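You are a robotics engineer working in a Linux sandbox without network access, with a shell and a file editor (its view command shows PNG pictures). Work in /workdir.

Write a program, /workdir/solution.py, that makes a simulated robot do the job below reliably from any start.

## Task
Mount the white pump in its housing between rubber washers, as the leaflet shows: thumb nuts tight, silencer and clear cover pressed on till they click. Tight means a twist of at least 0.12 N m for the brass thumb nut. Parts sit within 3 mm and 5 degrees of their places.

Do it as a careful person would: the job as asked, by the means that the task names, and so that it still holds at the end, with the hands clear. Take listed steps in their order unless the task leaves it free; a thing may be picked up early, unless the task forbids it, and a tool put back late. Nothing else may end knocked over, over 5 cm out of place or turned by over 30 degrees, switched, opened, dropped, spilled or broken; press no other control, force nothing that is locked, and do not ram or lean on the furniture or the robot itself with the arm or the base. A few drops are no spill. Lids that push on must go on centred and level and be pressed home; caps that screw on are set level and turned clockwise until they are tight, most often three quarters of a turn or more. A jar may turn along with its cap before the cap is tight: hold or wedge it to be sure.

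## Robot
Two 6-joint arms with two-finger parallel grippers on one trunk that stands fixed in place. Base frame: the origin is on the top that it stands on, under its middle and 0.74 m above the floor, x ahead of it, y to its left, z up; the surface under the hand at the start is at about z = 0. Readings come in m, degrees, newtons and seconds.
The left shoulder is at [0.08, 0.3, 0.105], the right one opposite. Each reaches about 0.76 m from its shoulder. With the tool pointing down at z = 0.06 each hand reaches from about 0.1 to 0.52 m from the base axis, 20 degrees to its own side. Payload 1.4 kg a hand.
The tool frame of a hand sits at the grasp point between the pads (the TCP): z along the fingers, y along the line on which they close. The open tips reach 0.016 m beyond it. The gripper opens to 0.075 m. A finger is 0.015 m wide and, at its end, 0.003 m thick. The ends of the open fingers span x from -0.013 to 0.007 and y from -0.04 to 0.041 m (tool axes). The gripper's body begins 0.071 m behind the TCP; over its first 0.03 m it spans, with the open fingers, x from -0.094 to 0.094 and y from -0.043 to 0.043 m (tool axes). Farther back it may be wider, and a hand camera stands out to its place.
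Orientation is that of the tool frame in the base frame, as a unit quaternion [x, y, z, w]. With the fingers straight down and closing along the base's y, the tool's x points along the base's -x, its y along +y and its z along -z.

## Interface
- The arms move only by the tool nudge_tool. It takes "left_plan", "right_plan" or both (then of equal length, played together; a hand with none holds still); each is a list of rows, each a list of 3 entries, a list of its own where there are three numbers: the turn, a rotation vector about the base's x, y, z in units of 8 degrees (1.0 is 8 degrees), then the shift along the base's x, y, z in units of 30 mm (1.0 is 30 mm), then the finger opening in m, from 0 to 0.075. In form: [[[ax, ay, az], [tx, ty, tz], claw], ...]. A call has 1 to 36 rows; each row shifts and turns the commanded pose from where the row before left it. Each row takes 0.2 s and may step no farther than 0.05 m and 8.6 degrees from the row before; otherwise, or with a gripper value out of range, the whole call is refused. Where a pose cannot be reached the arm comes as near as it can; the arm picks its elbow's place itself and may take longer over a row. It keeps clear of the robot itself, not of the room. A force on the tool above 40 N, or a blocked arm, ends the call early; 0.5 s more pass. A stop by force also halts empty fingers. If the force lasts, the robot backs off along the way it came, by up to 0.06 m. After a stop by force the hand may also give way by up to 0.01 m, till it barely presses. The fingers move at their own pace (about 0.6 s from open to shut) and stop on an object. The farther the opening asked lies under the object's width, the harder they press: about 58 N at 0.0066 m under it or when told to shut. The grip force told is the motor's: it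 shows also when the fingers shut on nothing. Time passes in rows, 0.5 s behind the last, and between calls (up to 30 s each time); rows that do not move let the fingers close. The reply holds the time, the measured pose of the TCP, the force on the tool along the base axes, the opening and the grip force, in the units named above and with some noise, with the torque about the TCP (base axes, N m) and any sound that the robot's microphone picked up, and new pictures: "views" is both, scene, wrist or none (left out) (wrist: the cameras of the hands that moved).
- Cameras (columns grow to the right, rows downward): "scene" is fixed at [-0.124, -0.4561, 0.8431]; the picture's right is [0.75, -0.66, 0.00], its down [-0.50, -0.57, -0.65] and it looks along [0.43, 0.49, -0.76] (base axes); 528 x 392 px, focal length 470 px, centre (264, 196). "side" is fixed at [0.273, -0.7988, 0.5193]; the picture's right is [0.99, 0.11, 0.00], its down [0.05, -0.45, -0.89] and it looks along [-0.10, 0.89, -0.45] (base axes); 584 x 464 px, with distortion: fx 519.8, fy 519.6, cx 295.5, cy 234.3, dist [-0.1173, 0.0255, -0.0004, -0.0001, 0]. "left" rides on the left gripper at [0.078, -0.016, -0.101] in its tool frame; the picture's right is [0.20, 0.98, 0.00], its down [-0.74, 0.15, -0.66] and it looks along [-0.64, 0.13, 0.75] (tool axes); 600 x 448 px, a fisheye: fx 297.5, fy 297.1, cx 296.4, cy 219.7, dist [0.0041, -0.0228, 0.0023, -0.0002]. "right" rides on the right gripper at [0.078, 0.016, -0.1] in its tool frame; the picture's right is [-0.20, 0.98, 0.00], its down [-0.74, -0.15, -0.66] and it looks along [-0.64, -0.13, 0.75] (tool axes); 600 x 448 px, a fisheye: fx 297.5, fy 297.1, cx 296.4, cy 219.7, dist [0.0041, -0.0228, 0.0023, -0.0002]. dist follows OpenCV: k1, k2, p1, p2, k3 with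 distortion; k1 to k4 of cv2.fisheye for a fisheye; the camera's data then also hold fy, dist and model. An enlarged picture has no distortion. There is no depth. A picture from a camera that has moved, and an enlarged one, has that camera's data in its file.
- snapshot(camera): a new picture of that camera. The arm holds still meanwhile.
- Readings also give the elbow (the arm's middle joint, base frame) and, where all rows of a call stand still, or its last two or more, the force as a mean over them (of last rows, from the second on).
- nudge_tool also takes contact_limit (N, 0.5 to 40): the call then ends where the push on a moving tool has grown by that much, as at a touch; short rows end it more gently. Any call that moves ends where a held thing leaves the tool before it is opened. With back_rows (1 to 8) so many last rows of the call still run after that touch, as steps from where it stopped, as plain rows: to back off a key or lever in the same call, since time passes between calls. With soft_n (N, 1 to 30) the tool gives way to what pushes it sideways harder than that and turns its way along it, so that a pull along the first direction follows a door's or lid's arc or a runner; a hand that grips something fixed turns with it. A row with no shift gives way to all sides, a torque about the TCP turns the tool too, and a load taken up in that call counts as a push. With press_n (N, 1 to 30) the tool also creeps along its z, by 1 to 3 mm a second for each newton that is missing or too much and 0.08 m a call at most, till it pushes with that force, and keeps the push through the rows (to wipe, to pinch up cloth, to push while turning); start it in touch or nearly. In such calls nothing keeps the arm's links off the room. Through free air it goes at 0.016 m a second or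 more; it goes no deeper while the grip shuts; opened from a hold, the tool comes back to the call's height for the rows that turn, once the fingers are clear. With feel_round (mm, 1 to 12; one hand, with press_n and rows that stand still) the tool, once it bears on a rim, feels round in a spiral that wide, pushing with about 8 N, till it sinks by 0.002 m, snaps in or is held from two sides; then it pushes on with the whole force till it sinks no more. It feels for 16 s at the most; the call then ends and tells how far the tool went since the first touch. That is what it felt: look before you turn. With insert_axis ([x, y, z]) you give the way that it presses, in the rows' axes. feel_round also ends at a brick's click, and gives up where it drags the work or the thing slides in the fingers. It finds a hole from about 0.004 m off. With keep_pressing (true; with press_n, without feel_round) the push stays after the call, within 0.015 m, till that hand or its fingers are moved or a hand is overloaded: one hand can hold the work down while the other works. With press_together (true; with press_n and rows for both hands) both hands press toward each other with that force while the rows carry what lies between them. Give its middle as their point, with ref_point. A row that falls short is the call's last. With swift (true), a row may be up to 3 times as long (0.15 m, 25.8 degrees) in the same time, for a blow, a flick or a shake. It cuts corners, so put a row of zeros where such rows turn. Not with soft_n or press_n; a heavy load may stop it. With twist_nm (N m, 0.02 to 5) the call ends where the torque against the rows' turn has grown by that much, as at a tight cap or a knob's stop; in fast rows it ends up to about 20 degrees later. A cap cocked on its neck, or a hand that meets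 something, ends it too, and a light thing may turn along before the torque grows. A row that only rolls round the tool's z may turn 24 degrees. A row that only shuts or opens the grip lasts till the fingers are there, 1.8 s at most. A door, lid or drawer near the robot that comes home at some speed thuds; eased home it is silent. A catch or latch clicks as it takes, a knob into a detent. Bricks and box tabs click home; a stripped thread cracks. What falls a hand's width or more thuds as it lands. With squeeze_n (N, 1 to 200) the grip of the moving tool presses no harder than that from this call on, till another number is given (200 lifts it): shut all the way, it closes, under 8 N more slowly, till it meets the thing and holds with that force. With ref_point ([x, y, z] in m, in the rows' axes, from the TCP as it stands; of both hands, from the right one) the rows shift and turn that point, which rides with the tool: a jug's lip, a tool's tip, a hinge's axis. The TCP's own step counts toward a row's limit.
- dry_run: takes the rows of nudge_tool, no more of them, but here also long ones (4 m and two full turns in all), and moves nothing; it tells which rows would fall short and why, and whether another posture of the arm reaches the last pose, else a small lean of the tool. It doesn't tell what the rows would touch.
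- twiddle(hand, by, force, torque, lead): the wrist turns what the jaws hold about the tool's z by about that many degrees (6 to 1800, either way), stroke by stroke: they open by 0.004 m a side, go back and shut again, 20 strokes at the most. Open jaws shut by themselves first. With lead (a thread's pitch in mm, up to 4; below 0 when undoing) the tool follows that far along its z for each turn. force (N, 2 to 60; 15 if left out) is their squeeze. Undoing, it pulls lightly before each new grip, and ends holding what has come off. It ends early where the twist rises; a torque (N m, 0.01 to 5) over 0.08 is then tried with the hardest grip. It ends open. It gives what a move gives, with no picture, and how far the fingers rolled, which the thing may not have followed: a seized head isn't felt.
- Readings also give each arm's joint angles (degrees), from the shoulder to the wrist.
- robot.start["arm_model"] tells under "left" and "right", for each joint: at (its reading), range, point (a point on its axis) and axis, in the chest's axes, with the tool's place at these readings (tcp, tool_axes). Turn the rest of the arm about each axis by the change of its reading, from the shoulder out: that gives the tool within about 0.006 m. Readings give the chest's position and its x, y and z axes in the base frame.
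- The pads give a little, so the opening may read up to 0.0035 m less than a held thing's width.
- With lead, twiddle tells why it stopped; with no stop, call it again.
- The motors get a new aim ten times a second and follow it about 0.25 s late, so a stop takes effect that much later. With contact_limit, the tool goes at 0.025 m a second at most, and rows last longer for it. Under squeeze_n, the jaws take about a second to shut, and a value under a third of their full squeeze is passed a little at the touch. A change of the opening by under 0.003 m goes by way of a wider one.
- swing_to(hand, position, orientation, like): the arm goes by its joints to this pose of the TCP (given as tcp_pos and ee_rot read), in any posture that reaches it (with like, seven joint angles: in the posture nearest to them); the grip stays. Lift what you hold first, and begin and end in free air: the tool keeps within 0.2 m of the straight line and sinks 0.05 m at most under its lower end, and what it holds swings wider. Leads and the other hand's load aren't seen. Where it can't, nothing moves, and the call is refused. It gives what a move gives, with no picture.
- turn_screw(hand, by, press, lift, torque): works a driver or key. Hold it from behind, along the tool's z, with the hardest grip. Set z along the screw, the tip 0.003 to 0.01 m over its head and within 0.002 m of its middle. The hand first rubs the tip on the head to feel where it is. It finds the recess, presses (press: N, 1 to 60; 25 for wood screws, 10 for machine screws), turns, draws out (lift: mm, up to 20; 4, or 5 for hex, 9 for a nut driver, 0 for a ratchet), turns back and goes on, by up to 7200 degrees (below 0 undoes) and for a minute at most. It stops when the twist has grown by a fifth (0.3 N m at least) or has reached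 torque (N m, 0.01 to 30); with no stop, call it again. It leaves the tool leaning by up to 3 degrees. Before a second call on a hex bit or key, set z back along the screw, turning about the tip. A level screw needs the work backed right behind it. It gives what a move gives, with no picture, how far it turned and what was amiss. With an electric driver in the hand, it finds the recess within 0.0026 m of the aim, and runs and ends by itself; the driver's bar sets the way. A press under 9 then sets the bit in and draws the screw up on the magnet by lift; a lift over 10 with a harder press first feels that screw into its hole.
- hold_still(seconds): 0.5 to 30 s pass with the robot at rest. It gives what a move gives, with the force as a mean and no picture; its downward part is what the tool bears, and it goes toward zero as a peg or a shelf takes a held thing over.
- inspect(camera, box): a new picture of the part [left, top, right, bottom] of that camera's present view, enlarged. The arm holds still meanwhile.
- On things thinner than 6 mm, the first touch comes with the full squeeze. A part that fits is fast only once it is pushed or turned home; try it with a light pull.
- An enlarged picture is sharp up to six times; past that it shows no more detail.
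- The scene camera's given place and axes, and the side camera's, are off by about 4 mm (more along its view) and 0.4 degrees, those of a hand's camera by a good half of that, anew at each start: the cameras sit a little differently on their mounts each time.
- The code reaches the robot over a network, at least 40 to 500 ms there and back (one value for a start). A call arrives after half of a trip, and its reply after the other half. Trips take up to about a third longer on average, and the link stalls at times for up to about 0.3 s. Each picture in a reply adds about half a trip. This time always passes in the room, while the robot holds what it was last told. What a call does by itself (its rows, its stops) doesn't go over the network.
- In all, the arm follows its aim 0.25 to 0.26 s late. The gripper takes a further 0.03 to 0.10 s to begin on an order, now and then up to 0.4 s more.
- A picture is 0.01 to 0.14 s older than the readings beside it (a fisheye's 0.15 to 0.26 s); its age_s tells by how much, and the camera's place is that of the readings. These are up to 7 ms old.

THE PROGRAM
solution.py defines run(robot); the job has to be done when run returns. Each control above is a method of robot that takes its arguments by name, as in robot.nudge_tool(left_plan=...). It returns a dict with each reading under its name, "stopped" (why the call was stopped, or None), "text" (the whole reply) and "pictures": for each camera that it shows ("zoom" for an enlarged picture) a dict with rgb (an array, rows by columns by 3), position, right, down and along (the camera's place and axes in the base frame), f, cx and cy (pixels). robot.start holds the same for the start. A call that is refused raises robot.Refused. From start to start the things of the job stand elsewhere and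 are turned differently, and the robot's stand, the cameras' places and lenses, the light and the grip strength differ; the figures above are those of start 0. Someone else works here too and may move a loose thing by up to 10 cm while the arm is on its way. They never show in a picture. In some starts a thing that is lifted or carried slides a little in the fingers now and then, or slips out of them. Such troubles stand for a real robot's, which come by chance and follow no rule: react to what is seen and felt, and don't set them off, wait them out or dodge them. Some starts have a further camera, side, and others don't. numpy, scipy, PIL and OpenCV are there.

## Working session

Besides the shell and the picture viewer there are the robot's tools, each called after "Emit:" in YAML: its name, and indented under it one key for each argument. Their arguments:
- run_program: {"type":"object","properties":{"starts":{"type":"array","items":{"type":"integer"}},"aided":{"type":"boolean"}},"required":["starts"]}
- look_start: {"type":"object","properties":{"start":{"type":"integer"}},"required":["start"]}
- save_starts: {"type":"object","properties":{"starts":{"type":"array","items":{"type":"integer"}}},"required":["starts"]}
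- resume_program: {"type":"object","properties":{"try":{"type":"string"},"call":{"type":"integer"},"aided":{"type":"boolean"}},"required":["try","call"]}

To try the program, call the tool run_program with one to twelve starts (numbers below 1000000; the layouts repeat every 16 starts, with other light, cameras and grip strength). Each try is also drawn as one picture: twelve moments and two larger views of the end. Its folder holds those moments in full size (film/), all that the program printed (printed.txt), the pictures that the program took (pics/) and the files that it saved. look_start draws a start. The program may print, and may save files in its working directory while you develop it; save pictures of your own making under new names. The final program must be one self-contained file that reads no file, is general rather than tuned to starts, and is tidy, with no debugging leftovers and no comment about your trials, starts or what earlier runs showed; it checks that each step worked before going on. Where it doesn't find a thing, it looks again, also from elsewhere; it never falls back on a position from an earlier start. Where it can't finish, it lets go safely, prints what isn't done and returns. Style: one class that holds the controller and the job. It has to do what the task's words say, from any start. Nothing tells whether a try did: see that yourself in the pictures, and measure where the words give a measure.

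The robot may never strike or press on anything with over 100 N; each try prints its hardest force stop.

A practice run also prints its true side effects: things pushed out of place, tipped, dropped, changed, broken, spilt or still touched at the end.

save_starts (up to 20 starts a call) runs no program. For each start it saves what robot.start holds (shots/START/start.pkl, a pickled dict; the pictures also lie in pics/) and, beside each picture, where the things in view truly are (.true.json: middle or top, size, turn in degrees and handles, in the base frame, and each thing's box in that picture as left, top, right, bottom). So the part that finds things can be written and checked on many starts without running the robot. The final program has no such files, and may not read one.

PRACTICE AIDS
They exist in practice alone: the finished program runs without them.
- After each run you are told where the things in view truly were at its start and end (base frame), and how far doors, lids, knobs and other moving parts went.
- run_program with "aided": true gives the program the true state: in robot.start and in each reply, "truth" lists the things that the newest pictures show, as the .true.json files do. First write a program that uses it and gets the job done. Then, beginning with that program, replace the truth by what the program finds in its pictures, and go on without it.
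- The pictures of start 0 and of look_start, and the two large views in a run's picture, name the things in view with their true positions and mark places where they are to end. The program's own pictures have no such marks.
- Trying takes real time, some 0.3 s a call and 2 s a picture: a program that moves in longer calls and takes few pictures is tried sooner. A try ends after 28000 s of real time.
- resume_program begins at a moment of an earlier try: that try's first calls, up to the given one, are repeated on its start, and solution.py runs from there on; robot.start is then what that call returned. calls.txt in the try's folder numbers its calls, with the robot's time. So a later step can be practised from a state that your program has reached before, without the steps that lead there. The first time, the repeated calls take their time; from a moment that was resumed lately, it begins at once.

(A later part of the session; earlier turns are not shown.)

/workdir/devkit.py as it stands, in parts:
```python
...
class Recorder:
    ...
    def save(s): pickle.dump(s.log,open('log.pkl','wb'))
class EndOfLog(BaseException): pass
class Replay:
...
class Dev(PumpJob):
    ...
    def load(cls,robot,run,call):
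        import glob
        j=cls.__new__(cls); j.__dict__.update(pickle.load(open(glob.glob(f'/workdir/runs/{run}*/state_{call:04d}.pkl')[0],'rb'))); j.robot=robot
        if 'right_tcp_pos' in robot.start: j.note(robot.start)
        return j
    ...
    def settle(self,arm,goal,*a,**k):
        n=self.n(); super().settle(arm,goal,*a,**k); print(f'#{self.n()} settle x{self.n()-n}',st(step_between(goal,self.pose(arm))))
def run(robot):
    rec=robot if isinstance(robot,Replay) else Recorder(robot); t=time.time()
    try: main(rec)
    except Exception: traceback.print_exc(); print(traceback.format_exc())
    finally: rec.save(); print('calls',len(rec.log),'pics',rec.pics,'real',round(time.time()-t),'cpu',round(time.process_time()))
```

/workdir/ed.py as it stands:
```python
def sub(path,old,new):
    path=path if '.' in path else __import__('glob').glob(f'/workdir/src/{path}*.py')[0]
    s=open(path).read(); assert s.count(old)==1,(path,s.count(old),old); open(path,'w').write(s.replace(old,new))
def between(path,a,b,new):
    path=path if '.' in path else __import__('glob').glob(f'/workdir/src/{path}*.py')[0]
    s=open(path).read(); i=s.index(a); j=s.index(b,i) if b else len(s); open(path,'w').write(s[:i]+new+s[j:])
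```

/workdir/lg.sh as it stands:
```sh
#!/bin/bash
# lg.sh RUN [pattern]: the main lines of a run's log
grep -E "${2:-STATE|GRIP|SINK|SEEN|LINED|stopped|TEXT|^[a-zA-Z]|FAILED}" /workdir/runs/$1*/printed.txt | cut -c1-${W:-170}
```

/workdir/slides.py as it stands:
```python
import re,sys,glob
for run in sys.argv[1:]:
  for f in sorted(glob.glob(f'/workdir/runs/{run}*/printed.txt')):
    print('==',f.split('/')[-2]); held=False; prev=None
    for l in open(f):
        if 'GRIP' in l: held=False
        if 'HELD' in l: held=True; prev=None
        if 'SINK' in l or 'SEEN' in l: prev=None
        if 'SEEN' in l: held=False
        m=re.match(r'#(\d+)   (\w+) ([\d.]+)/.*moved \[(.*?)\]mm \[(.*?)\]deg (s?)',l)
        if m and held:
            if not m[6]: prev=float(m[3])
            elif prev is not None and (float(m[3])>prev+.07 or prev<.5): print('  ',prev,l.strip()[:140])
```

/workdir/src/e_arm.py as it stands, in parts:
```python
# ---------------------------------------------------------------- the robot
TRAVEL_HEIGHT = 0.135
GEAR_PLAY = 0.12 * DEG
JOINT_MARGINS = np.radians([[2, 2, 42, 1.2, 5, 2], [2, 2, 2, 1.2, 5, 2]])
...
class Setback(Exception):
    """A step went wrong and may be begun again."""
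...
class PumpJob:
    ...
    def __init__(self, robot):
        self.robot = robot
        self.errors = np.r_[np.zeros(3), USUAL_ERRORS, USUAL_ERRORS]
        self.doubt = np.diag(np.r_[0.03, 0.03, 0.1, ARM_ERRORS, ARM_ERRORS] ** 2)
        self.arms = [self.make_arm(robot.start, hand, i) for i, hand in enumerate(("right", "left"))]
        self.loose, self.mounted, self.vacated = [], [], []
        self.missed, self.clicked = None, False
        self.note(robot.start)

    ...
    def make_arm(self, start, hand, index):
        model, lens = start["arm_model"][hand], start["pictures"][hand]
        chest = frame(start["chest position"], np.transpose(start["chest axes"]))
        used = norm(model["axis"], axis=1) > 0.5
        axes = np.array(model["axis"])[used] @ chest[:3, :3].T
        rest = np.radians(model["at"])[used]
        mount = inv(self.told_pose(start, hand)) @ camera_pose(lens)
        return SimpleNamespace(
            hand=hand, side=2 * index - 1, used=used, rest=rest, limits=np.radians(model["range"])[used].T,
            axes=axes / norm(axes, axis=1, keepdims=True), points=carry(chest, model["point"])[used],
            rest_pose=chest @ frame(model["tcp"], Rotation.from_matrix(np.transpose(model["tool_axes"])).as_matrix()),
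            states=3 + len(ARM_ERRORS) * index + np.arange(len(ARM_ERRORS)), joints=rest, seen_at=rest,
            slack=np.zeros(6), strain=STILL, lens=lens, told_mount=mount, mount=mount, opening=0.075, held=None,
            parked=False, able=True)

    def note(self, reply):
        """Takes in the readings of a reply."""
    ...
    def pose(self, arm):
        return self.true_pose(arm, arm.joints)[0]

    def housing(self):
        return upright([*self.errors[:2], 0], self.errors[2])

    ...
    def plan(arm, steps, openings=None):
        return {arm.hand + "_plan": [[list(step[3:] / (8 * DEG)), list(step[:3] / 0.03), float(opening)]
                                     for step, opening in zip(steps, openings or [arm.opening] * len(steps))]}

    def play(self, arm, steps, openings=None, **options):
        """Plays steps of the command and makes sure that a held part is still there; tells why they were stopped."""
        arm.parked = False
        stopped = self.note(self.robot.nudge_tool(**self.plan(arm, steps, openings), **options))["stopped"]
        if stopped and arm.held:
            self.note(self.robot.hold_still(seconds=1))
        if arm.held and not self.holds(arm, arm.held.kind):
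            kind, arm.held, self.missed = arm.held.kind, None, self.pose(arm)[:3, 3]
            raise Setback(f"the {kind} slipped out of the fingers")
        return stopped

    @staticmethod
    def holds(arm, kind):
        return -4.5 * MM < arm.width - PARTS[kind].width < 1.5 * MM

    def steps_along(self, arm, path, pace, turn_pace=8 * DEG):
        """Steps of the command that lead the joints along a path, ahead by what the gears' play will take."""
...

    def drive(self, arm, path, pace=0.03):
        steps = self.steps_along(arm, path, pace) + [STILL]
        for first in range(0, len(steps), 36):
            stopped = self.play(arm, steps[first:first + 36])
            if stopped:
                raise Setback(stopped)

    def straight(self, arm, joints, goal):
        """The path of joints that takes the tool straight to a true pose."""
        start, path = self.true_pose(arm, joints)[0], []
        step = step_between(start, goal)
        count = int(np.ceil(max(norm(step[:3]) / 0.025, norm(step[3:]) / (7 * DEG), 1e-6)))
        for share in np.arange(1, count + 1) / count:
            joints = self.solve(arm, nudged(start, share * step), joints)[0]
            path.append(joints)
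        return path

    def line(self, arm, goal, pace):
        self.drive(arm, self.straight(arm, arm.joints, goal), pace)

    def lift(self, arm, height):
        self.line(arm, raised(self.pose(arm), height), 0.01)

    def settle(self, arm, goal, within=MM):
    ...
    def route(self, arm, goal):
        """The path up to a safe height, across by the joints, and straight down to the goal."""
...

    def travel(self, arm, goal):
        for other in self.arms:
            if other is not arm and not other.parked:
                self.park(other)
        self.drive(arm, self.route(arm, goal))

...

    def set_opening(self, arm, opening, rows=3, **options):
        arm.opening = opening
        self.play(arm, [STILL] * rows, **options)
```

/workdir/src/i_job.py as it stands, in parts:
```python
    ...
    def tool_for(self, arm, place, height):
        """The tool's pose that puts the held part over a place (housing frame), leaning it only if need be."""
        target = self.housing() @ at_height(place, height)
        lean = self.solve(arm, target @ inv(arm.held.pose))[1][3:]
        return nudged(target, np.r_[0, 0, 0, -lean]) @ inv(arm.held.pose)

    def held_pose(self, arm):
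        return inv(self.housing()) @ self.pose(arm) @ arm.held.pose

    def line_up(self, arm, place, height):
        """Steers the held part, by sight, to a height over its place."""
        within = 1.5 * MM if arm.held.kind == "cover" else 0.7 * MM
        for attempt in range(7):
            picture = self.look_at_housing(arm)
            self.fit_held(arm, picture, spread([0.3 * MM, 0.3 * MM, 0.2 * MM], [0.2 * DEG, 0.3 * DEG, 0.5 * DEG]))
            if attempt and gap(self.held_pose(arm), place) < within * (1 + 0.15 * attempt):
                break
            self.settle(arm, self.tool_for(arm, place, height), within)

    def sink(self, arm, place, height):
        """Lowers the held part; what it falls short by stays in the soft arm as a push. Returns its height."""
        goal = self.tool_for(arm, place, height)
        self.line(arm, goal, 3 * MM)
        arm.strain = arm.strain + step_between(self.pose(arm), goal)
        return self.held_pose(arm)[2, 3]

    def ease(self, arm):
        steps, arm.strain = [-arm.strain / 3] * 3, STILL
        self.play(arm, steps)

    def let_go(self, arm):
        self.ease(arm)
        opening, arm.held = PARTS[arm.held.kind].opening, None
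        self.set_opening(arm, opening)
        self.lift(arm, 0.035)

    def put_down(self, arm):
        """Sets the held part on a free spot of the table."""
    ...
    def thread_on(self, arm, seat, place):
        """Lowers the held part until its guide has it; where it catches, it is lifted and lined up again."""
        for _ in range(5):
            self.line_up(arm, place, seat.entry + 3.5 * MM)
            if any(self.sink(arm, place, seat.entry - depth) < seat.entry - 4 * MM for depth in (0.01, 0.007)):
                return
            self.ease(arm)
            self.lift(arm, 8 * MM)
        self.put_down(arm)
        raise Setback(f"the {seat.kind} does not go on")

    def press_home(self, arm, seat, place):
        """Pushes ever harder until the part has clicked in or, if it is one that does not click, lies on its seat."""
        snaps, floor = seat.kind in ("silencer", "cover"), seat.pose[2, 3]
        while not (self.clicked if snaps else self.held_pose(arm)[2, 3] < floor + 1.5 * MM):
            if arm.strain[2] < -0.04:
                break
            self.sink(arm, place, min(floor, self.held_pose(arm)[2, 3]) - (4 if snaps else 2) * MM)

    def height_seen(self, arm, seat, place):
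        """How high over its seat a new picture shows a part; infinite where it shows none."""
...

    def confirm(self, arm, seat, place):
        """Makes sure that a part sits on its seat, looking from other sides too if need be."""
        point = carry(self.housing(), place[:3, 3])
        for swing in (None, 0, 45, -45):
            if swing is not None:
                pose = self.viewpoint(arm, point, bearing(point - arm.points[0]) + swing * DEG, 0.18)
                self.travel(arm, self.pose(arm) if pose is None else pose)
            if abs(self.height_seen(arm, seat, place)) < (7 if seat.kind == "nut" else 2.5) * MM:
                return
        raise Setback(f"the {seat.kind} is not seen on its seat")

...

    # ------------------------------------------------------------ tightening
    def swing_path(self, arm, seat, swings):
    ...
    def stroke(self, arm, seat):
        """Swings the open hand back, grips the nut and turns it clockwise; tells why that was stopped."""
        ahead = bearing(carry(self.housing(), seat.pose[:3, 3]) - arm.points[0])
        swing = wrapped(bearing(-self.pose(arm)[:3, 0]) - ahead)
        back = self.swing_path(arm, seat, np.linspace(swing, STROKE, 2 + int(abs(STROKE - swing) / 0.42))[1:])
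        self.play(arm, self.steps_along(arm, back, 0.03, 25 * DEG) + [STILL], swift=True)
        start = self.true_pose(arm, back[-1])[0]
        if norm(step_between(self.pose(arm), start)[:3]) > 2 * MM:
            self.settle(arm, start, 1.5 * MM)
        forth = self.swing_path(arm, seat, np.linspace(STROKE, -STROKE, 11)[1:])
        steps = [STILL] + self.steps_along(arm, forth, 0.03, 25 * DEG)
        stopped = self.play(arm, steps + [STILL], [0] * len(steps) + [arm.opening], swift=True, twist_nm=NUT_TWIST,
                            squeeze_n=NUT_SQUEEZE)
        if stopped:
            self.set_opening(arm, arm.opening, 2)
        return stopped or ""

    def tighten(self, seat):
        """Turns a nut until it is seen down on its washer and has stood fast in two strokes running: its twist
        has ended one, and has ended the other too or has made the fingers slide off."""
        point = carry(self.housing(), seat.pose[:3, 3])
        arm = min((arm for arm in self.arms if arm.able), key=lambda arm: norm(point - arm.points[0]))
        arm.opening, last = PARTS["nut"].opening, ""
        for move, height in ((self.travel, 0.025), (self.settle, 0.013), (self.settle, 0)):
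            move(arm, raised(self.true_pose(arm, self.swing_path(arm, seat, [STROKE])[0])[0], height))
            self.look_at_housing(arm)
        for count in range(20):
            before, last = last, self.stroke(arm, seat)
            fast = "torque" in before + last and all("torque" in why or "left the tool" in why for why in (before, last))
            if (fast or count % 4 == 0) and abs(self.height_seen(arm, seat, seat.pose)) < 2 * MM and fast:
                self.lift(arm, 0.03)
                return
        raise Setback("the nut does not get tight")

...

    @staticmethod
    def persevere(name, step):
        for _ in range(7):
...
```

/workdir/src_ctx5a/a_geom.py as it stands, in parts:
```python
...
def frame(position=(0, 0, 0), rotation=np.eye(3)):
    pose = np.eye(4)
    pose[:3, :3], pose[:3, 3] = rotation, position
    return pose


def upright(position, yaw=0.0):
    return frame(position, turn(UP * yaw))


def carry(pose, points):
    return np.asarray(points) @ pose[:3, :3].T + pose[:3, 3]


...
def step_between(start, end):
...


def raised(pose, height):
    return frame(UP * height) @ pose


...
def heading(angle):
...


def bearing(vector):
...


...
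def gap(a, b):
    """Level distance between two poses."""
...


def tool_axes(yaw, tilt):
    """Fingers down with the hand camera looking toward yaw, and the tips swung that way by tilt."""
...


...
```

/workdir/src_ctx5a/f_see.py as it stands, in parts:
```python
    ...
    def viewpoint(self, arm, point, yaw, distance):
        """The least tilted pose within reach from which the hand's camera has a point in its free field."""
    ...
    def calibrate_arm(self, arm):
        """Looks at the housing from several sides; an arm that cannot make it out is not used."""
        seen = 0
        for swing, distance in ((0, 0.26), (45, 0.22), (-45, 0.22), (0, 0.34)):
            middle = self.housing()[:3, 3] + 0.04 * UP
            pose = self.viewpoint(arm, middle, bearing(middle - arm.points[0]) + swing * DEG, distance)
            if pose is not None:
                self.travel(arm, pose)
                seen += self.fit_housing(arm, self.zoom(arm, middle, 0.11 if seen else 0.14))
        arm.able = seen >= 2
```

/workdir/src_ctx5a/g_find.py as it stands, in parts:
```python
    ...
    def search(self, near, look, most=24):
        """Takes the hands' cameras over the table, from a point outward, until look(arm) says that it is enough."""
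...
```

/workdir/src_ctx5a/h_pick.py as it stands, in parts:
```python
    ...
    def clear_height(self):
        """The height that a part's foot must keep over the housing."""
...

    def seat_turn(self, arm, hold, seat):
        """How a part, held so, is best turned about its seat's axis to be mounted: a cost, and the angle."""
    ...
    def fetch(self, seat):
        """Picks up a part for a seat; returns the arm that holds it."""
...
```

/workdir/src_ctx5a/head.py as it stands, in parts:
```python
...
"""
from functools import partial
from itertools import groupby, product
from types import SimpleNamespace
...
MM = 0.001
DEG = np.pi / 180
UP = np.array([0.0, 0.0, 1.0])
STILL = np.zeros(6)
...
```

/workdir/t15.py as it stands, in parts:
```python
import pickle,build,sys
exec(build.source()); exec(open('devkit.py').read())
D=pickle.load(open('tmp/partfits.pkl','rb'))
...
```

```bash
cd /workdir && sed -n 39,125p runs/022_start42/printed.txt | cut -c1-200; python - <<'E'
import pickle,numpy as np
np.set_printoptions(linewidth=200,suppress=True,precision=2)
L=pickle.load(open('/workdir/runs/022_start42/log.pkl','rb'))
print(L[0][2]['arm_model']['right']['range'])
for i in range(62,119):
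    n,kw,r=L[i]
    if n=='nudge_tool' and 'right_plan' in kw:
        p=kw['right_plan']; print(i,len(p),'rot',8*np.sum([x[0] for x in p],0),'sh',30*np.sum([x[1] for x in p],0),r['right_joint angles'],r['right_tcp_pos'],r['right_ft_torque'],'OOR' if 'out of reach' in r['text'] else '')
E
```

```text
#48 STATE == 4 mount a washer t=63 real=260
#48 GRIP washer [237.3 105.1   6.1] right yaw 66 tilt 0 dry runs 0
#52   washer 0.66/1.00 x3 warm 0.28 L28 at [239.  110.5   7.9] moved [1.7 5.4 1.9]mm [ 0.6 -0.3 -0. ]deg s
#55 settle x3 [ 0.7  1.2 -0.2]mm [ 1.5 -0.8 -0. ]deg
#56   washer 0.60/1.00 x3 warm 0.37 L22 at [237.9 110.7   8.1] moved [-1.2  0.2  0.1]mm [ 0.3 -0.  -0. ]deg s
#57 settle x1 [ 0.1 -0.7 -1. ]mm [ 0.2  0.1 -0. ]deg
#60   washer 0.49/0.73 warm 0.35 L14 at [238.6 109.6  32.5] moved [-0.4 -1.1  0.1]mm [ 0.  -0.3 -0. ]deg 
#60   washer 0.49/0.73 x3 warm 0.27 L15 at [238.5 109.5  32.7] moved [-0.4 -1.2  0.2]mm [-0.2 -0.4 -0.1]deg s
#60 HELD w 0.0171 [-0.7 -0.1 15.9]mm [-0.2 -0.8 66.3]deg
#62 housing right 0.71/0.78 [ 2.1  0.2 -0.2]mm [-0.  -0.1 -0.1]deg 
#62   washer 0.61/0.69 warm 0.29 L14 at [371.  -26.3 108.9] moved [ 0.1  0.1 -0. ]mm [-0.  0.  0.]deg 
#62   washer 0.61/0.70 x3 warm 0.29 L14 at [372.  -26.  107.6] moved [ 1.1  0.3 -1.3]mm [-0.4  0.2 -0. ]deg s
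#65 settle x3 [-0.2 -1.8 -4.5]mm [-0.   0.  -0.5]deg
#66 housing right 0.71/0.75 [ 1.7  0.5 -0.3]mm [-0.2 -0.1 -0.2]deg 
#66   washer 0.52/0.68 warm 0.11 L19 at [365.2 -31.8  87.6] moved [-0.  0. -0.]mm [-0.  0.  0.]deg 
#66   washer 0.52/0.69 x2 warm 0.11 L19 at [366.6 -31.5  85.8] moved [ 1.4  0.3 -1.8]mm [ 0.  -0.5 -0. ]deg s
  #67 TEXT right hand out of reach, approached as far as the arm can: row 1 (row 1: joint 4 at its end (1 is at the shoulder); short by 0.007 m and 1.0 degrees)
#69 settle x3 [-1.3  1.2 -1.9]mm [ 0.  -0.2  0.1]deg
#70 housing right 0.72/0.76 [-0.8 -0.2 -0.6]mm [-0.1  0.1  0. ]deg 
#70   washer 0.53/0.68 warm 0.19 L16 at [363.  -29.8  90.4] moved [ 0.  0. -0.]mm [-0.  0. -0.]deg 
#70   washer 0.53/0.69 x3 warm 0.25 L16 at [364.3 -29.6  88.8] moved [ 1.3  0.2 -1.6]mm [-0.1 -0.3 -0. ]deg s
  #71 TEXT right hand out of reach, approached as far as the arm can: row 1 (row 1: joint 4 at its end (1 is at the shoulder); short by 0.006 m and 1.0 degrees)
#73 settle x3 [-0.5  0.1 -1.6]mm [ 0.  -0.4  0.1]deg
#74 housing right 0.73/0.76 [1.2 0.2 0.6]mm [ 0.1 -0.1 -0.1]deg 
#74   washer 0.52/0.69 warm 0.21 L19 at [364.5 -29.8  91.5] moved [ 0.  0. -0.]mm [-0.  0. -0.]deg 
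#74   washer 0.53/0.70 x3 warm 0.27 L18 at [365.7 -29.6  90. ] moved [ 1.2  0.2 -1.5]mm [-0.2 -0.1 -0. ]deg s
#76 settle x2 [ 0.4  0.1 -1.1]mm [ 0.4 -0.2 -0. ]deg
#77 housing right 0.72/0.77 [-0.4  0.2 -0.2]mm [-0.   0.   0.1]deg 
#77   washer 0.52/0.68 warm 0.25 L16 at [363.8 -29.9  91. ] moved [ 0.  0. -0.]mm [-0.  0. -0.]deg 
#77   washer 0.54/0.69 x2 warm 0.25 L16 at [365.  -29.7  89.4] moved [ 1.2  0.2 -1.6]mm [-0.1 -0.3 -0. ]deg s
#77 LINED x16 [ 0.2  0.5 -1.4]mm [ 0.4 -0.1 -0.1]deg
#78 SINK to 78.9: z 87.8 [-4.  -3.4 29. ]mm [-0.1  0.3 -0. ]deg strain [ 4.   3.2 -8.9] F [6.7, 6.7, 7.5] w 0.0171 
#79 SINK to 81.9: z 87.3 [-3.5 -4.  28.5]mm [-0.4  0.6 -0.1]deg strain [  7.5   7.  -14.4] F [-2.9, -1.5, 1.2] w 0.0171 
#82 housing right 0.75/0.75 [-0.2 -0.2 -0.3]mm [-0. -0. -0.]deg 
#82   washer 0.53/0.68 warm 0.16 L18 at [357.3 -35.8  92. ] moved [ 0.  -0.1 -0. ]mm [-0.  0.  0.]deg 
#82   washer 0.53/0.69 x3 warm 0.16 L18 at [358.5 -35.5  90.5] moved [ 1.2  0.3 -1.6]mm [ 0.3 -0.5  0. ]deg s
  #83 TEXT right hand out of reach, approached as far as the arm can: row 1 (row 1: joint 4 at its end (1 is at the shoulder); short by 0.01 m and 1.0 degrees)
#85 settle x3 [-4.2 -2.5  0.1]mm [0.1 0.2 0. ]deg
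#86 housing right 0.74/0.76 [-0.1  0.1  0.4]mm [ 0. -0.  0.]deg 
#86   washer 0.47/0.69 warm 0.24 L17 at [359.7 -33.   92.9] moved [-0. -0. -0.]mm [-0.  0.  0.]deg 
#86   washer 0.50/0.69 x3 warm 0.24 L16 at [361.  -32.7  91.3] moved [ 1.3  0.2 -1.6]mm [ 0.1 -0.6 -0. ]deg s
  #87 TEXT right hand out of reach, approached as far as the arm can: row 1 (row 1: joint 4 at its end (1 is at the shoulder); short by 0.006 m and 0.0 degrees)
#89 settle x3 [-2.2 -0.7 -2.7]mm [-0.   0.2  0.1]deg
#90 housing right 0.73/0.75 [ 0.2 -0.3 -0.2]mm [-0.   0.  -0.1]deg 
#90   washer 0.54/0.68 warm 0.32 L18 at [361.8 -31.3  89.3] moved [ 0. -0. -0.]mm [-0.  0.  0.]deg 
#90   washer 0.53/0.70 x3 warm 0.20 L19 at [364.1 -30.9  86.5] moved [ 2.4  0.4 -2.8]mm [ 0.1 -1.6 -0.1]deg s
  #91 TEXT right hand out of reach, approached as far as the arm can: row 1 (row 1: joint 4 at its end (1 is at the shoulder); short by 0.006 m and 0.0 degrees)
#93 settle x3 [-0.8 -0.5 -1.7]mm [ 0.1 -0.1  0.1]deg
#94 housing right 0.73/0.77 [0.  0.3 0.2]mm [ 0.1 -0.   0. ]deg 
#94   washer 0.48/0.68 warm 0.31 L16 at [363.3 -30.5  91. ] moved [-0.  0. -0.]mm [-0.  0.  0.]deg 
#94   washer 0.49/0.69 x3 warm 0.25 L16 at [364.6 -30.2  89.4] moved [ 1.3  0.3 -1.7]mm [-0.  -0.5 -0. ]deg s
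#94 LINED x13 [-0.2 -0.1 -1.4]mm [ 0.2 -0.2 -0. ]deg
#95 SINK to 78.9: z 88.2 [-1.9 -2.  29.4]mm [-0.4  0.3 -0. ]deg strain [ 1.9  1.8 -9.3] F [1.9, 2.4, 1.9] w 0.0171 
#96 SINK to 81.9: z 87.4 [-2.2 -1.6 28.6]mm [0.  0.  0.1]deg strain [  4.1   3.3 -14.8] F [-0.8, 0.2, 3.1] w 0.0171 
  #98 TEXT right hand out of reach, approached as far as the arm can: row 1 (row 1: joint 4 at its end (1 is at the shoulder); short by 0.005 m and 0.0 degrees)
#99 housing right 0.73/0.77 [ 0.2  0.  -0.1]mm [-0.1  0.  -0. ]deg 
#99   washer 0.52/0.69 warm 0.19 L16 at [362.9 -30.9  91.2] moved [ 0. -0. -0.]mm [-0.  0.  0.]deg 
#99   washer 0.51/0.69 x3 warm 0.31 L17 at [362.1 -30.9  91.9] moved [-0.7  0.1  0.7]mm [ 0.   1.4 -0. ]deg s
#100 settle x1 [-0.2 -0.4 -0.1]mm [ 0.1 -0.2  0.1]deg
#101 housing right 0.72/0.77 [0.1 0.1 0. ]mm [ 0. -0. -0.]deg 
#101   washer 0.51/0.68 warm 0.21 L19 at [363.6 -30.3  92.2] moved [-0.  0. -0.]mm [-0.  0. -0.]deg 
#101   washer 0.54/0.68 x3 warm 0.27 L19 at [362.9 -30.4  92.9] moved [-0.7 -0.1  0.6]mm [-0.6  1.6  0. ]deg s
#101 LINED x3 [ 0.2  0.1 -0.2]mm [ 0.2 -0.3  0. ]deg
#102 SINK to 78.9: z 87.6 [-4.1 -3.3 28.8]mm [-0.3  0.3  0. ]deg strain [ 4.1  3.1 -8.7] F [3.8, 4.2, 4.3] w 0.0171 
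#103 SINK to 81.9: z 87.3 [-3.1 -3.2 28.5]mm [-0.5  0.3  0. ]deg strain [  7.2   6.1 -14.1] F [3.7, 4.3, 5.1] w 0.0171 
#106 housing right 0.75/0.75 [-0.2 -0.2 -0.3]mm [ 0.   0.1 -0. ]deg 
#106   washer 0.55/0.69 warm 0.19 L21 at [357.4 -35.7  92.6] moved [ 0.  -0.1 -0. ]mm [-0.  0.  0.]deg 
#106   washer 0.55/0.70 x3 warm 0.14 L21 at [358.4 -35.6  91.4] moved [ 1.   0.1 -1.3]mm [ 0.  -0.5 -0. ]deg s
  #107 TEXT right hand out of reach, approached as far as the arm can: row 1 (row 1: joint 4 at its end (1 is at the shoulder); short by 0.009 m and 0.0 degrees)
#109 settle x3 [-0.4 -1.7  2.4]mm [ 0.4 -0.4 -0.1]deg
#110 housing right 0.73/0.78 [-0.3  0.8  0.5]mm [-0.  -0.1  0.1]deg 
#110   washer 0.62/0.69 warm 0.25 L16 at [363.  -31.   95.4] moved [ 0.   0.1 -0. ]mm [-0.  0. -0.]deg 
#110   washer 0.62/0.70 x3 warm 0.25 L16 at [364.  -30.8  94. ] moved [ 1.1  0.3 -1.3]mm [-0.2 -0.3 -0. ]deg s
#110 LINED x5 [-0.1 -0.6  3. ]mm [ 0.4 -0.5  0. ]deg
#111 SINK to 78.9: z 79.3 [-0.3 -0.  20.5]mm [-0.6  0.7 -0. ]deg strain [ 0.1 -0.1 -0.4] F [3.8, 3.0, 2.1] w 0.0171 
#112 SINK to 56.8: z 58.4 [-1.3 -0.9 -0.4]mm [-0.2  0.1 -0.2]deg strain [ 1.3  0.7 -2. ] F [-0.4, -0.1, 0.1] w 0.0171 
#116 housing right 0.69/0.81 [ 0.6 -0.8 -0.4]mm [-0.1  0.  -0.1]deg 
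#116 SEEN washer 0.0 [47, 125]
#116 STATE == 5 mount a washer t=150 real=502
#116 GRIP washer [195.4 106.3   6.1] left yaw -55 tilt 0 dry runs 0
  #117 TEXT right hand out of reach, approached as far as the arm can: row 1 (row 1: joint 4 at its end (1 is at the shoulder); short by 0.01 m and 2.0 degrees)
#119   washer 0.76/1.00 x3 warm 0.28 L49 at [195.  105.8   6.3] moved [-0.4 -0.4  0.3]mm [ 0.1 -0.  -0. ]deg s
#120 settle x1 [-0.5  1.3  0.6]mm [0.2 0.2 0.1]deg
#121   washer 0.64/1.00 x3 warm 0.27 L33 at [194.4 105.2   6.6] moved [-0.6 -0.7  0.3]mm [ 0.2  0.  -0. ]deg s
#122 settle x1 [-0.3 -0.4 -0.2]mm [-0.   0.  -0.3]deg
#125   washer 0.68/0.75 warm 0.27 L30 at [194.  104.4  32.4] moved [ 0.  -0.2  0.1]mm [-0.2 -0.5 -0. ]deg 
#125   washer 0.68/0.75 x3 warm 0.27 L30 at [194.  104.4  32.4] moved [ 0.  -0.2  0.1]mm [-0.2 -0.5 -0. ]deg s
[[-148.0, 173.0], [-88.0, 118.0], [0.0, 0.0], [2.0, 175.0], [-88.0, 88.0], [2.0, 178.0], [-118.0, 118.0]]
63 3 rot [-2.73  3.94 -2.25] sh [ -6.69  -4.66 -17.79] [41.7, 43.2, 0.0, 47.3, 84.6, 88.1, 11.5] [0.3666, -0.0069, 0.1127] [0.23, -0.29, -0.01] 
64 2 rot [-0.9   0.88  0.26] sh [-5.33 -0.19 -0.6 ] [42.1, 43.3, 0.0, 48.4, 84.7, 88.0, 12.0] [0.3615, -0.0073, 0.1079] [0.27, -0.28, -0.04] 
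65 2 rot [-0.24  0.11  0.22] sh [-1.13 -0.31  2.36] [42.1, 42.9, 0.0, 49.2, 84.8, 88.1, 12.1] [0.3597, -0.0096, 0.1074] [0.17, -0.26, 0.02] 
67 2 rot [0.17 0.02 0.61] sh [-1.56  0.89  4.84] [42.1, 42.9, 0.0, 49.2, 84.8, 88.1, 12.1] [0.3596, -0.0096, 0.1074] [0.22, -0.23, -0.01] OOR
68 2 rot [ 0.18 -0.    0.49] sh [-1.3   1.16  3.38] [42.5, 42.5, 0.0, 49.8, 84.8, 88.1, 12.1] [0.356, -0.0089, 0.1084] [0.2, -0.25, 0.05] 
69 2 rot [ 0.19 -0.13 -0.12] sh [ 2.3  -0.71  2.3 ] [42.3, 42.5, 0.0, 49.2, 84.8, 88.1, 11.9] [0.3586, -0.009, 0.1104] [0.33, -0.42, -0.02] 
71 2 rot [-0.12  0.31 -0.19] sh [ 2.35 -2.69  1.94] [42.3, 42.4, 0.0, 49.1, 84.8, 88.1, 12.0] [0.3583, -0.0082, 0.1112] [0.24, -0.33, 0.01] OOR
72 2 rot [-0.07  0.2  -0.22] sh [ 2.   -1.68  1.27] [42.2, 42.4, 0.0, 49.2, 84.8, 88.1, 11.8] [0.3588, -0.0092, 0.1111] [0.23, -0.27, -0.05] 
73 2 rot [ 0.02  0.12 -0.07] sh [ 1.17 -0.56  1.11] [42.0, 42.4, 0.0, 49.1, 84.7, 88.1, 11.6] [0.3604, -0.01, 0.1114] [0.24, -0.34, -0.05] 
75 2 rot [-0.24  0.5  -0.01] sh [-0.7  -0.82  0.68] [42.0, 42.4, 0.0, 49.1, 84.7, 88.1, 11.7] [0.3604, -0.01, 0.1115] [0.29, -0.3, 0.02] 
76 2 rot [-0.07  0.36  0.02] sh [-0.56 -0.18  0.43] [41.9, 42.4, 0.0, 49.2, 84.7, 87.8, 11.7] [0.3599, -0.0102, 0.111] [0.21, -0.3, -0.05] 
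78 6 rot [-0.4   0.17  0.22] sh [ -0.87   0.34 -12.3 ] [41.9, 41.2, 0.0, 52.2, 83.6, 87.8, 11.6] [0.3558, -0.0137, 0.1075] [-0.08, 0.0, 0.0] 
79 4 rot [ 0.13 -0.34  0.13] sh [ 3.65  4.16 -5.59] [42.1, 41.8, 0.0, 51.3, 84.3, 87.8, 11.6] [0.3551, -0.0127, 0.107] [0.1, -0.09, -0.02] 
80 3 rot [-0.47  0.89 -0.1 ] sh [-7.49 -7.03 14.35] [41.9, 41.4, 0.0, 51.8, 84.9, 87.7, 11.6] [0.3528, -0.0163, 0.1082] [0.18, -0.24, -0.01] 
81 2 rot [ 0.17 -0.17 -0.03] sh [ 0.14 -0.04  8.18] [41.8, 41.0, 0.0, 51.4, 84.9, 87.7, 11.5] [0.3541, -0.016, 0.112] [0.22, -0.28, -0.08] 
83 2 rot [ 0.31 -0.7   0.27] sh [4.96 6.66 0.71] [41.9, 41.1, 0.0, 51.4, 84.9, 87.7, 11.6] [0.3534, -0.0154, 0.1118] [0.23, -0.24, -0.04] OOR
84 2 rot [ 0.26 -0.53  0.21] sh [3.21 5.24 0.54] [42.3, 41.2, 0.0, 49.7, 84.8, 87.8, 11.7] [0.3566, -0.0096, 0.1173] [0.19, -0.24, 0.04] 
85 2 rot [-0.44  0.38 -0.01] sh [ 1.08  0.69 -2.89] [42.2, 41.5, 0.0, 50.5, 84.8, 87.8, 11.6] [0.3548, -0.0118, 0.1123] [0.2, -0.24, 0.03] 
87 2 rot [-0.05 -0.13 -0.01] sh [ 3.81  2.5  -0.39] [42.2, 41.5, 0.0, 50.5, 84.8, 87.8, 11.6] [0.3548, -0.0117, 0.1123] [0.22, -0.24, -0.01] OOR
88 2 rot [-0.04 -0.17 -0.1 ] sh [ 3.43  1.36 -0.07] [42.1, 42.2, 0.0, 48.9, 84.7, 87.9, 11.6] [0.3599, -0.0085, 0.1133] [0.2, -0.15, 0.06] 
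89 2 rot [-0.39  0.34 -0.18] sh [ 0.39 -1.33 -0.69] [42.0, 42.3, 0.0, 49.8, 84.8, 87.8, 11.6] [0.358, -0.0112, 0.1092] [0.2, -0.22, -0.04] 
91 2 rot [ 0.04 -0.24 -0.05] sh [1.59 0.86 3.14] [42.0, 42.3, 0.0, 49.8, 84.8, 87.8, 11.6] [0.358, -0.0112, 0.1092] [0.23, -0.25, 0.02] OOR
92 2 rot [ 0.06 -0.18 -0.06] sh [1.39 0.84 2.23] [42.0, 42.3, 0.0, 49.4, 84.8, 88.0, 11.6] [0.3593, -0.0105, 0.1109] [0.31, -0.28, -0.03] 
93 2 rot [-0.09  0.11 -0.04] sh [0.38 0.28 0.81] [42.0, 42.3, 0.0, 49.4, 84.8, 88.0, 11.6] [0.3593, -0.0105, 0.1109] [0.32, -0.27, -0.02] 
95 6 rot [-0.21  0.17  0.02] sh [  0.24   0.25 -12.13] [42.1, 42.4, 0.0, 50.1, 84.7, 88.0, 11.6] [0.3573, -0.0116, 0.1076] [0.07, -0.17, 0.01] 
96 4 rot [ 0.41 -0.37  0.07] sh [ 1.85  2.21 -5.85] [42.0, 41.6, 0.0, 51.6, 83.5, 88.0, 11.6] [0.3577, -0.0119, 0.1072] [0.03, -0.08, 0.02] 
97 3 rot [-0.3   0.36  0.04] sh [-4.14 -3.34 14.78] [42.0, 42.2, 0.0, 49.8, 84.8, 88.0, 11.6] [0.3582, -0.0117, 0.1097] [0.33, -0.3, 0.0] 
98 2 rot [ 0.08 -0.07 -0.01] sh [-0.12 -0.11  7.97] [42.0, 42.1, 0.0, 49.6, 84.8, 87.9, 11.6] [0.3587, -0.0109, 0.1111] [0.25, -0.26, 0.01] OOR
100 2 rot [-0.04  0.08 -0.01] sh [0.59 0.44 1.14] [42.1, 42.1, 0.0, 49.3, 84.8, 88.0, 11.6] [0.3591, -0.0103, 0.1123] [0.34, -0.33, 0.03] 
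102 6 rot [-0.24  0.27 -0.01] sh [ -0.01   0.05 -13.33] [42.1, 41.2, 0.0, 52.2, 83.7, 88.0, 11.6] [0.3554, -0.0135, 0.1074] [-0.01, -0.07, 0.02] 
103 4 rot [ 0.28 -0.37 -0.09] sh [ 4.5   3.2  -5.54] [42.1, 41.7, 0.0, 51.4, 84.1, 88.1, 11.6] [0.3565, -0.0133, 0.107] [0.01, 0.01, 0.04] 
104 3 rot [-0.69  0.65  0.08] sh [-7.18 -6.08 14.09] [42.3, 41.6, 0.0, 51.3, 84.9, 88.1, 11.7] [0.3533, -0.0143, 0.1087] [0.41, -0.28, 0.11] 
105 2 rot [ 0.15 -0.14 -0.03] sh [-0.03 -0.19  8.  ] [42.0, 40.9, 0.0, 51.4, 85.0, 88.0, 11.7] [0.3539, -0.0159, 0.1129] [0.23, -0.2, -0.03] 
107 2 rot [ 0.51 -0.54  0.16] sh [ 5.45  5.75 -0.08] [42.0, 41.0, 0.0, 51.4, 85.0, 88.0, 11.7] [0.3539, -0.0159, 0.1127] [0.22, -0.19, -0.06] OOR
108 2 rot [ 0.44 -0.39  0.08] sh [ 3.97  4.1  -0.17] [41.9, 41.5, 0.0, 50.1, 84.8, 88.0, 11.5] [0.3578, -0.0128, 0.114] [0.28, -0.35, -0.03] 
109 2 rot [-0.09  0.04  0.12] sh [ 0.35  2.33 -0.89] [42.1, 41.6, 0.0, 49.6, 84.8, 88.0, 11.6] [0.3584, -0.0105, 0.1151] [0.23, -0.27, 0.01] 
111 7 rot [-0.46  0.52 -0.03] sh [  0.32   0.94 -16.67] [42.2, 43.1, 0.0, 51.0, 83.4, 88.0, 11.6] [0.3584, -0.0092, 0.0986] [0.06, 0.03, -0.01] 
112 9 rot [ 0.62 -0.83 -0.02] sh [  0.88   0.51 -21.82] [42.2, 41.1, 0.0, 58.9, 76.7, 88.1, 12.0] [0.358, -0.0096, 0.0783] [0.06, -0.03, -0.01] 
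113 3 rot [-0.74  0.87 -0.25] sh [-1.3  -0.7   1.98] [42.1, 42.0, 0.0, 57.1, 78.4, 88.1, 12.1] [0.3581, -0.0104, 0.0805] [0.11, -0.13, -0.05] 
114 3 rot [0. 0. 0.] sh [0. 0. 0.] [42.3, 42.0, 0.0, 57.1, 79.7, 88.1, 12.2] [0.3533, -0.013, 0.0809] [0.06, -0.11, 0.03] 
115 5 rot [ 0.85 -0.77 -0.15] sh [-0.11 -0.91 35.47] [42.2, 42.5, 0.0, 48.8, 84.7, 88.1, 12.2] [0.3598, -0.0078, 0.1112] [0.14, -0.24, -0.01] 
117 23 rot [  0.96  -9.47 -56.56] sh [ -63.14 -416.1    63.39] [42.4, 42.3, 0.0, 48.5, 84.8, 88.2, 11.2] [0.3604, -0.0078, 0.1146] [0.2, -0.25, -0.02] OOR
```

```bash
cd /workdir && du -sh runs runs/022_start33 runs/022_start33/* | grep -v state_; df -h . | tail -1; nproc; python slides.py 021_start27 022_start40 | grep -v washer | head -20; grep -n -E "cover" runs/022_start40/printed.txt | tail -22 | cut -c1-190
```

```text
3.6G	runs
/dev/vda        252G  5.1G   77G   7% /
2
== 021_start27
   0.54 #463   cover 0.73/0.80 x3 warm 0.15 L47 at [325.8  34.8 109.6] moved [ 0.9  3.1 -3.9]mm [ 2.6 -0.6 -1.5]deg s
== 022_start40
   0.5 #490   cover 0.67/0.78 x3 warm 0.22 L23 at [ 317.6 -122.7  116. ] moved [-0.3  0.2 -2.5]mm [ 0.4 -0.1 -0.1]deg s
20:#30   cover 0.10/1.00 x3 warm 0.15 L144 at [ 479.5 -114.5    5.2] moved [11.5  7.5  5.2]mm [-0.2  0.3  0. ]deg s
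23:#32 LOOK right [ 295.4 -100.9  160.2] -5 zooms 7 lacking {'washer': 6, 'cover': 1}
30:#41   cover 0.82/1.00 x3 warm 0.16 L61 at [ 418.2 -300.     0.7] moved [0.2 2.  0.7]mm [ 0. -0. -0.]deg s
451:#479 STATE == 18 mount a cover t=760 real=1523
452:#479 GRIP cover [ 418.2 -300.     0.7] right yaw 0 tilt 4 dry runs 0
453:#481   cover 0.80/1.00 x3 warm 0.15 L47 at [ 416.7 -300.1    0. ] moved [-1.5 -0.1 -0.6]mm [-0.5 -0.1  0. ]deg s
455:#483   cover 0.79/1.00 warm 0.15 L41 at [ 417.  -300.5   -0.1] moved [ 0.3 -0.4 -0.1]mm [ 0.  -0.1  0. ]deg s
457:#488   cover 0.84/0.75 warm 0.19 L31 at [ 416.1 -299.9   25. ] moved [-0.1 -0.  -0.5]mm [ 0.1  0.3 -0. ]deg 
458:#488   cover 0.85/0.75 warm 0.16 L31 at [ 416.1 -299.8   24.8] moved [-0.1 -0.  -0.7]mm [ 0.1  0.4 -0.1]deg s
461:#490   cover 0.50/0.77 warm 0.13 L23 at [ 317.4 -122.9  118.2] moved [-0.5 -0.  -0.3]mm [ 0.7 -0.9 -0. ]deg 
462:#490   cover 0.67/0.78 x3 warm 0.22 L23 at [ 317.6 -122.7  116. ] moved [-0.3  0.2 -2.5]mm [ 0.4 -0.1 -0.1]deg s
465:#492   cover 0.67/0.78 warm 0.18 L29 at [ 318.9 -122.6   61.2] moved [-0.2  0.   0. ]mm [ 0.   0.1 -0. ]deg 
466:#492   cover 0.68/0.78 warm 0.18 L29 at [ 318.8 -122.5   61.3] moved [-0.3  0.1  0.2]mm [ 0.2  0.1 -0.1]deg s
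471:#497   cover 0.67/1.00 warm 0.14 L43 at [ 319.2 -122.6   52.1] moved [ 0.1  0.1 -1.4]mm [ 0.1 -0.2  0. ]deg 
472:#497 SEEN cover 0.6 []
```

```bash
cd /workdir && cp -r src src_ctx6a && python - <<'E'
from ed import *
sub('head','from functools import partial\n','import re\nfrom functools import partial\n')
sub('e_','''            parked=False, able=True)''','''            parked=False, able=True)''')
between('e_','    def play(self','    @staticmethod\n    def holds','''    def play(self, arm, steps, openings=None, **options):
        """Plays steps of the command and makes sure that a held part is still there; tells why they were cut short."""
        arm.parked = False
        reply = self.note(self.robot.nudge_tool(**self.plan(arm, steps, openings), **options))
        for number in set(re.findall(r"joint ([1-6]) at its end", reply["text"])):
            arm.limits[:, int(number) - 1] += 2 * DEG * np.array([1, -1])
        if reply["stopped"] and arm.held:
            self.note(self.robot.hold_still(seconds=1))
        if arm.held and not self.holds(arm, arm.held.kind):
            kind, arm.held, self.missed = arm.held.kind, None, self.pose(arm)[:3, 3]
            raise Setback(f"the {kind} slipped out of the fingers")
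        return reply["stopped"] or OUT_OF_REACH * (OUT_OF_REACH in reply["text"])

''')
sub('e_','TRAVEL_HEIGHT = 0.135\n','OUT_OF_REACH = "out of reach"\nTRAVEL_HEIGHT = 0.135\n')
between('e_','    def drive(self','    def straight','''    def drive(self, arm, path, pace=0.03):
        """Leads the joints along a path; tells whether all of it was within reach."""
        steps = self.steps_along(arm, path, pace) + [STILL]
        for first in range(0, len(steps), 36):
            stopped = self.play(arm, steps[first:first + 36])
            if stopped == OUT_OF_REACH:
                return False
            if stopped:
                raise Setback(stopped)
        return True

''')
sub('e_','''        self.drive(arm, self.straight(arm, arm.joints, goal), pace)

    def lift(self, arm, height):
        self.line(arm, raised(self.pose(arm), height), 0.01)
''','''        return self.drive(arm, self.straight(arm, arm.joints, goal), pace)

    def lift(self, arm, height):
        goal = raised(self.pose(arm), height)
        return any(self.line(arm, goal, 0.01) for _ in range(3))
''')
between('e_','    def travel(self','    def set_opening','''    def go(self, arm, goal):
        """Follows the route to a pose, planning it anew where the arm falls short."""
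        for _ in range(4):
            path = self.route(arm, goal)
            if self.drive(arm, path) or abs(arm.joints - path[-1]).max() < 3 * DEG:
                return
        raise Setback(f"the {arm.hand} arm is blocked")

    def park(self, arm):
        yaw = 30 * DEG * arm.side
        place = arm.points[0] * [1, 1, 0] + 0.25 * heading(yaw) + 0.17 * UP
        self.go(arm, frame(place, tool_axes(yaw, 10 * DEG)))
        arm.parked = True

    def travel(self, arm, goal):
        """Goes to a pose once the other arm is out of the way."""
        for other in self.arms:
            if other is not arm and not other.parked:
                self.park(other)
        self.go(arm, goal)

    def visit(self, arm, pose):
        """Takes a hand's camera to a pose that it can do without; tells whether it has got there."""
        try:
            if pose is not None:
                self.travel(arm, pose)
            return pose is not None
        except Setback as setback:
            print(f"a view is left out: {setback}")
            return False

''')
sub('f_','''            pose = self.viewpoint(arm, middle, bearing(middle - arm.points[0]) + swing * DEG, distance)
            if pose is not None:
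                self.travel(arm, pose)
''','''            if self.visit(arm, self.viewpoint(arm, middle, bearing(middle - arm.points[0]) + swing * DEG, distance)):
''')
sub('g_','''            self.travel(arm, pose)
            if look(arm):
''','''            if self.visit(arm, pose) and look(arm):
''')
sub('i_','''                break
            self.settle(arm, self.tool_for(arm, place, height), within)
''','''                return
            self.settle(arm, self.tool_for(arm, place, height), within)
        if gap(self.held_pose(arm), place) > 3 * within:
            raise Setback(f"the {arm.held.kind} does not get over its place")
''')
sub('i_','''        self.line(arm, goal, 3 * MM)
        arm.strain = arm.strain + step_between(self.pose(arm), goal)
''','''        if not self.line(arm, goal, 3 * MM):
            raise Setback(f"the {arm.held.kind} cannot be lowered")
        arm.strain = arm.strain + step_between(self.pose(arm), goal)
''')
sub('i_','''        steps, arm.strain = [-arm.strain / 3] * 3, STILL
''','''        """Takes back the push that sinking has left in the arm."""
        count = 3 + int(norm(arm.strain[:3]) / 0.02 + norm(arm.strain[3:]) / (6 * DEG))
        steps, arm.strain = [-arm.strain / count] * count, STILL
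''')
between('i_','    def confirm(self','    # ------------------------------------------------------------ tightening','''    def is_seated(self, arm, seat, place):
        """Whether a part sits on its seat, looking from other sides too if need be."""
        point = carry(self.housing(), place[:3, 3])
        for swing in (None, 0, 45, -45):
            if swing is not None:
                self.visit(arm, self.viewpoint(arm, point, bearing(point - arm.points[0]) + swing * DEG, 0.18))
            if abs(self.height_seen(arm, seat, place)) < (7 if seat.kind == "nut" else 2.5) * MM:
                return True
        return False

    def put_on(self, seat):
        arm = next((arm for arm in self.arms if arm.held), None) or self.fetch(seat)
        place = seat.pose @ upright(0, self.seat_turn(arm, arm.held.pose, seat)[1])
        arm.strain, self.clicked = STILL, False
        self.travel(arm, self.tool_for(arm, place, self.clear_height() + 0.014))
        self.brought = arm, place
        self.thread_on(arm, seat, place)
        if seat.kind != "nut":
            self.press_home(arm, seat, place)
        self.let_go(arm)

    def mount(self, seat):
        """Puts a part on its seat and checks it. One that has left the hand over the seat is first looked for there."""
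        if not self.brought or self.brought[0].held:
            self.put_on(seat)
        arm, place = self.brought
        seated, self.brought = self.is_seated(arm, seat, place), None
        if not seated:
            raise Setback(f"the {seat.kind} is not seen on its seat")
        self.mounted.append(SimpleNamespace(kind=seat.kind, pose=place))

''')
sub('e_','self.missed, self.clicked = None, False','self.missed, self.brought, self.clicked = None, None, False')
sub('i_','''        self.put_down(arm)
        raise Setback(f"the {seat.kind} does not go on")''','''        self.brought = None
        self.put_down(arm)
        raise Setback(f"the {seat.kind} does not go on")''')
sub('i_','''            fast = "torque" in before + last and all("torque" in why or "left the tool" in why for why in (before, last))
''','''            fast = "torque" in before + last and all(re.search("torque|left the tool", why) for why in (before, last))
''')
sub('i_','''        return stopped or ""
''','''        return stopped
''')
sub('devkit.py','''    rec=robot if isinstance(robot,Replay) else Recorder(robot); t=time.time()
''','''    rec=robot if isinstance(robot,Replay) else Recorder(robot); t=time.time()
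    if rec is not robot: globals()['print']=_logprint
''')
sub('devkit.py','class EndOfLog','''import builtins
def _logprint(*a):
    s=' '.join(map(str,a))
    with open('log.txt','a') as f: f.write(s+'\\n')
    if not s.startswith(('#',' ')): builtins.print(s[:200])
class EndOfLog''')
sub('lg.sh','printed.txt','log.txt')
sub('slides.py','printed.txt','log.txt')
E
for r in runs/02[0-2]*; do cp $r/printed.txt $r/log.txt; done; awk 'length>120' src/*.py; sed -n '/def stroke/,/raise Setback("the nut/p' src/i_job.py
```

```text
    def stroke(self, arm, seat):
        """Swings the open hand back, grips the nut and turns it clockwise; tells why that was stopped."""
        ahead = bearing(carry(self.housing(), seat.pose[:3, 3]) - arm.points[0])
        swing = wrapped(bearing(-self.pose(arm)[:3, 0]) - ahead)
        back = self.swing_path(arm, seat, np.linspace(swing, STROKE, 2 + int(abs(STROKE - swing) / 0.42))[1:])
        self.play(arm, self.steps_along(arm, back, 0.03, 25 * DEG) + [STILL], swift=True)
        start = self.true_pose(arm, back[-1])[0]
        if norm(step_between(self.pose(arm), start)[:3]) > 2 * MM:
            self.settle(arm, start, 1.5 * MM)
        forth = self.swing_path(arm, seat, np.linspace(STROKE, -STROKE, 11)[1:])
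        steps = [STILL] + self.steps_along(arm, forth, 0.03, 25 * DEG)
        stopped = self.play(arm, steps + [STILL], [0] * len(steps) + [arm.opening], swift=True, twist_nm=NUT_TWIST,
                            squeeze_n=NUT_SQUEEZE)
        if stopped:
            self.set_opening(arm, arm.opening, 2)
        return stopped

    def tighten(self, seat):
        """Turns a nut until it is seen down on its washer and has stood fast in two strokes running: its twist
        has ended one, and has ended the other too or has made the fingers slide off."""
        point = carry(self.housing(), seat.pose[:3, 3])
        arm = min((arm for arm in self.arms if arm.able), key=lambda arm: norm(point - arm.points[0]))
        arm.opening, last = PARTS["nut"].opening, ""
        for move, height in ((self.travel, 0.025), (self.settle, 0.013), (self.settle, 0)):
            move(arm, raised(self.true_pose(arm, self.swing_path(arm, seat, [STROKE])[0])[0], height))
            self.look_at_housing(arm)
        for count in range(20):
            before, last = last, self.stroke(arm, seat)
            fast = "torque" in before + last and all(re.search("torque|left the tool", why) for why in (before, last))
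            if (fast or count % 4 == 0) and abs(self.height_seen(arm, seat, seat.pose)) < 2 * MM and fast:
                self.lift(arm, 0.03)
                return
        raise Setback("the nut does not get tight")
```

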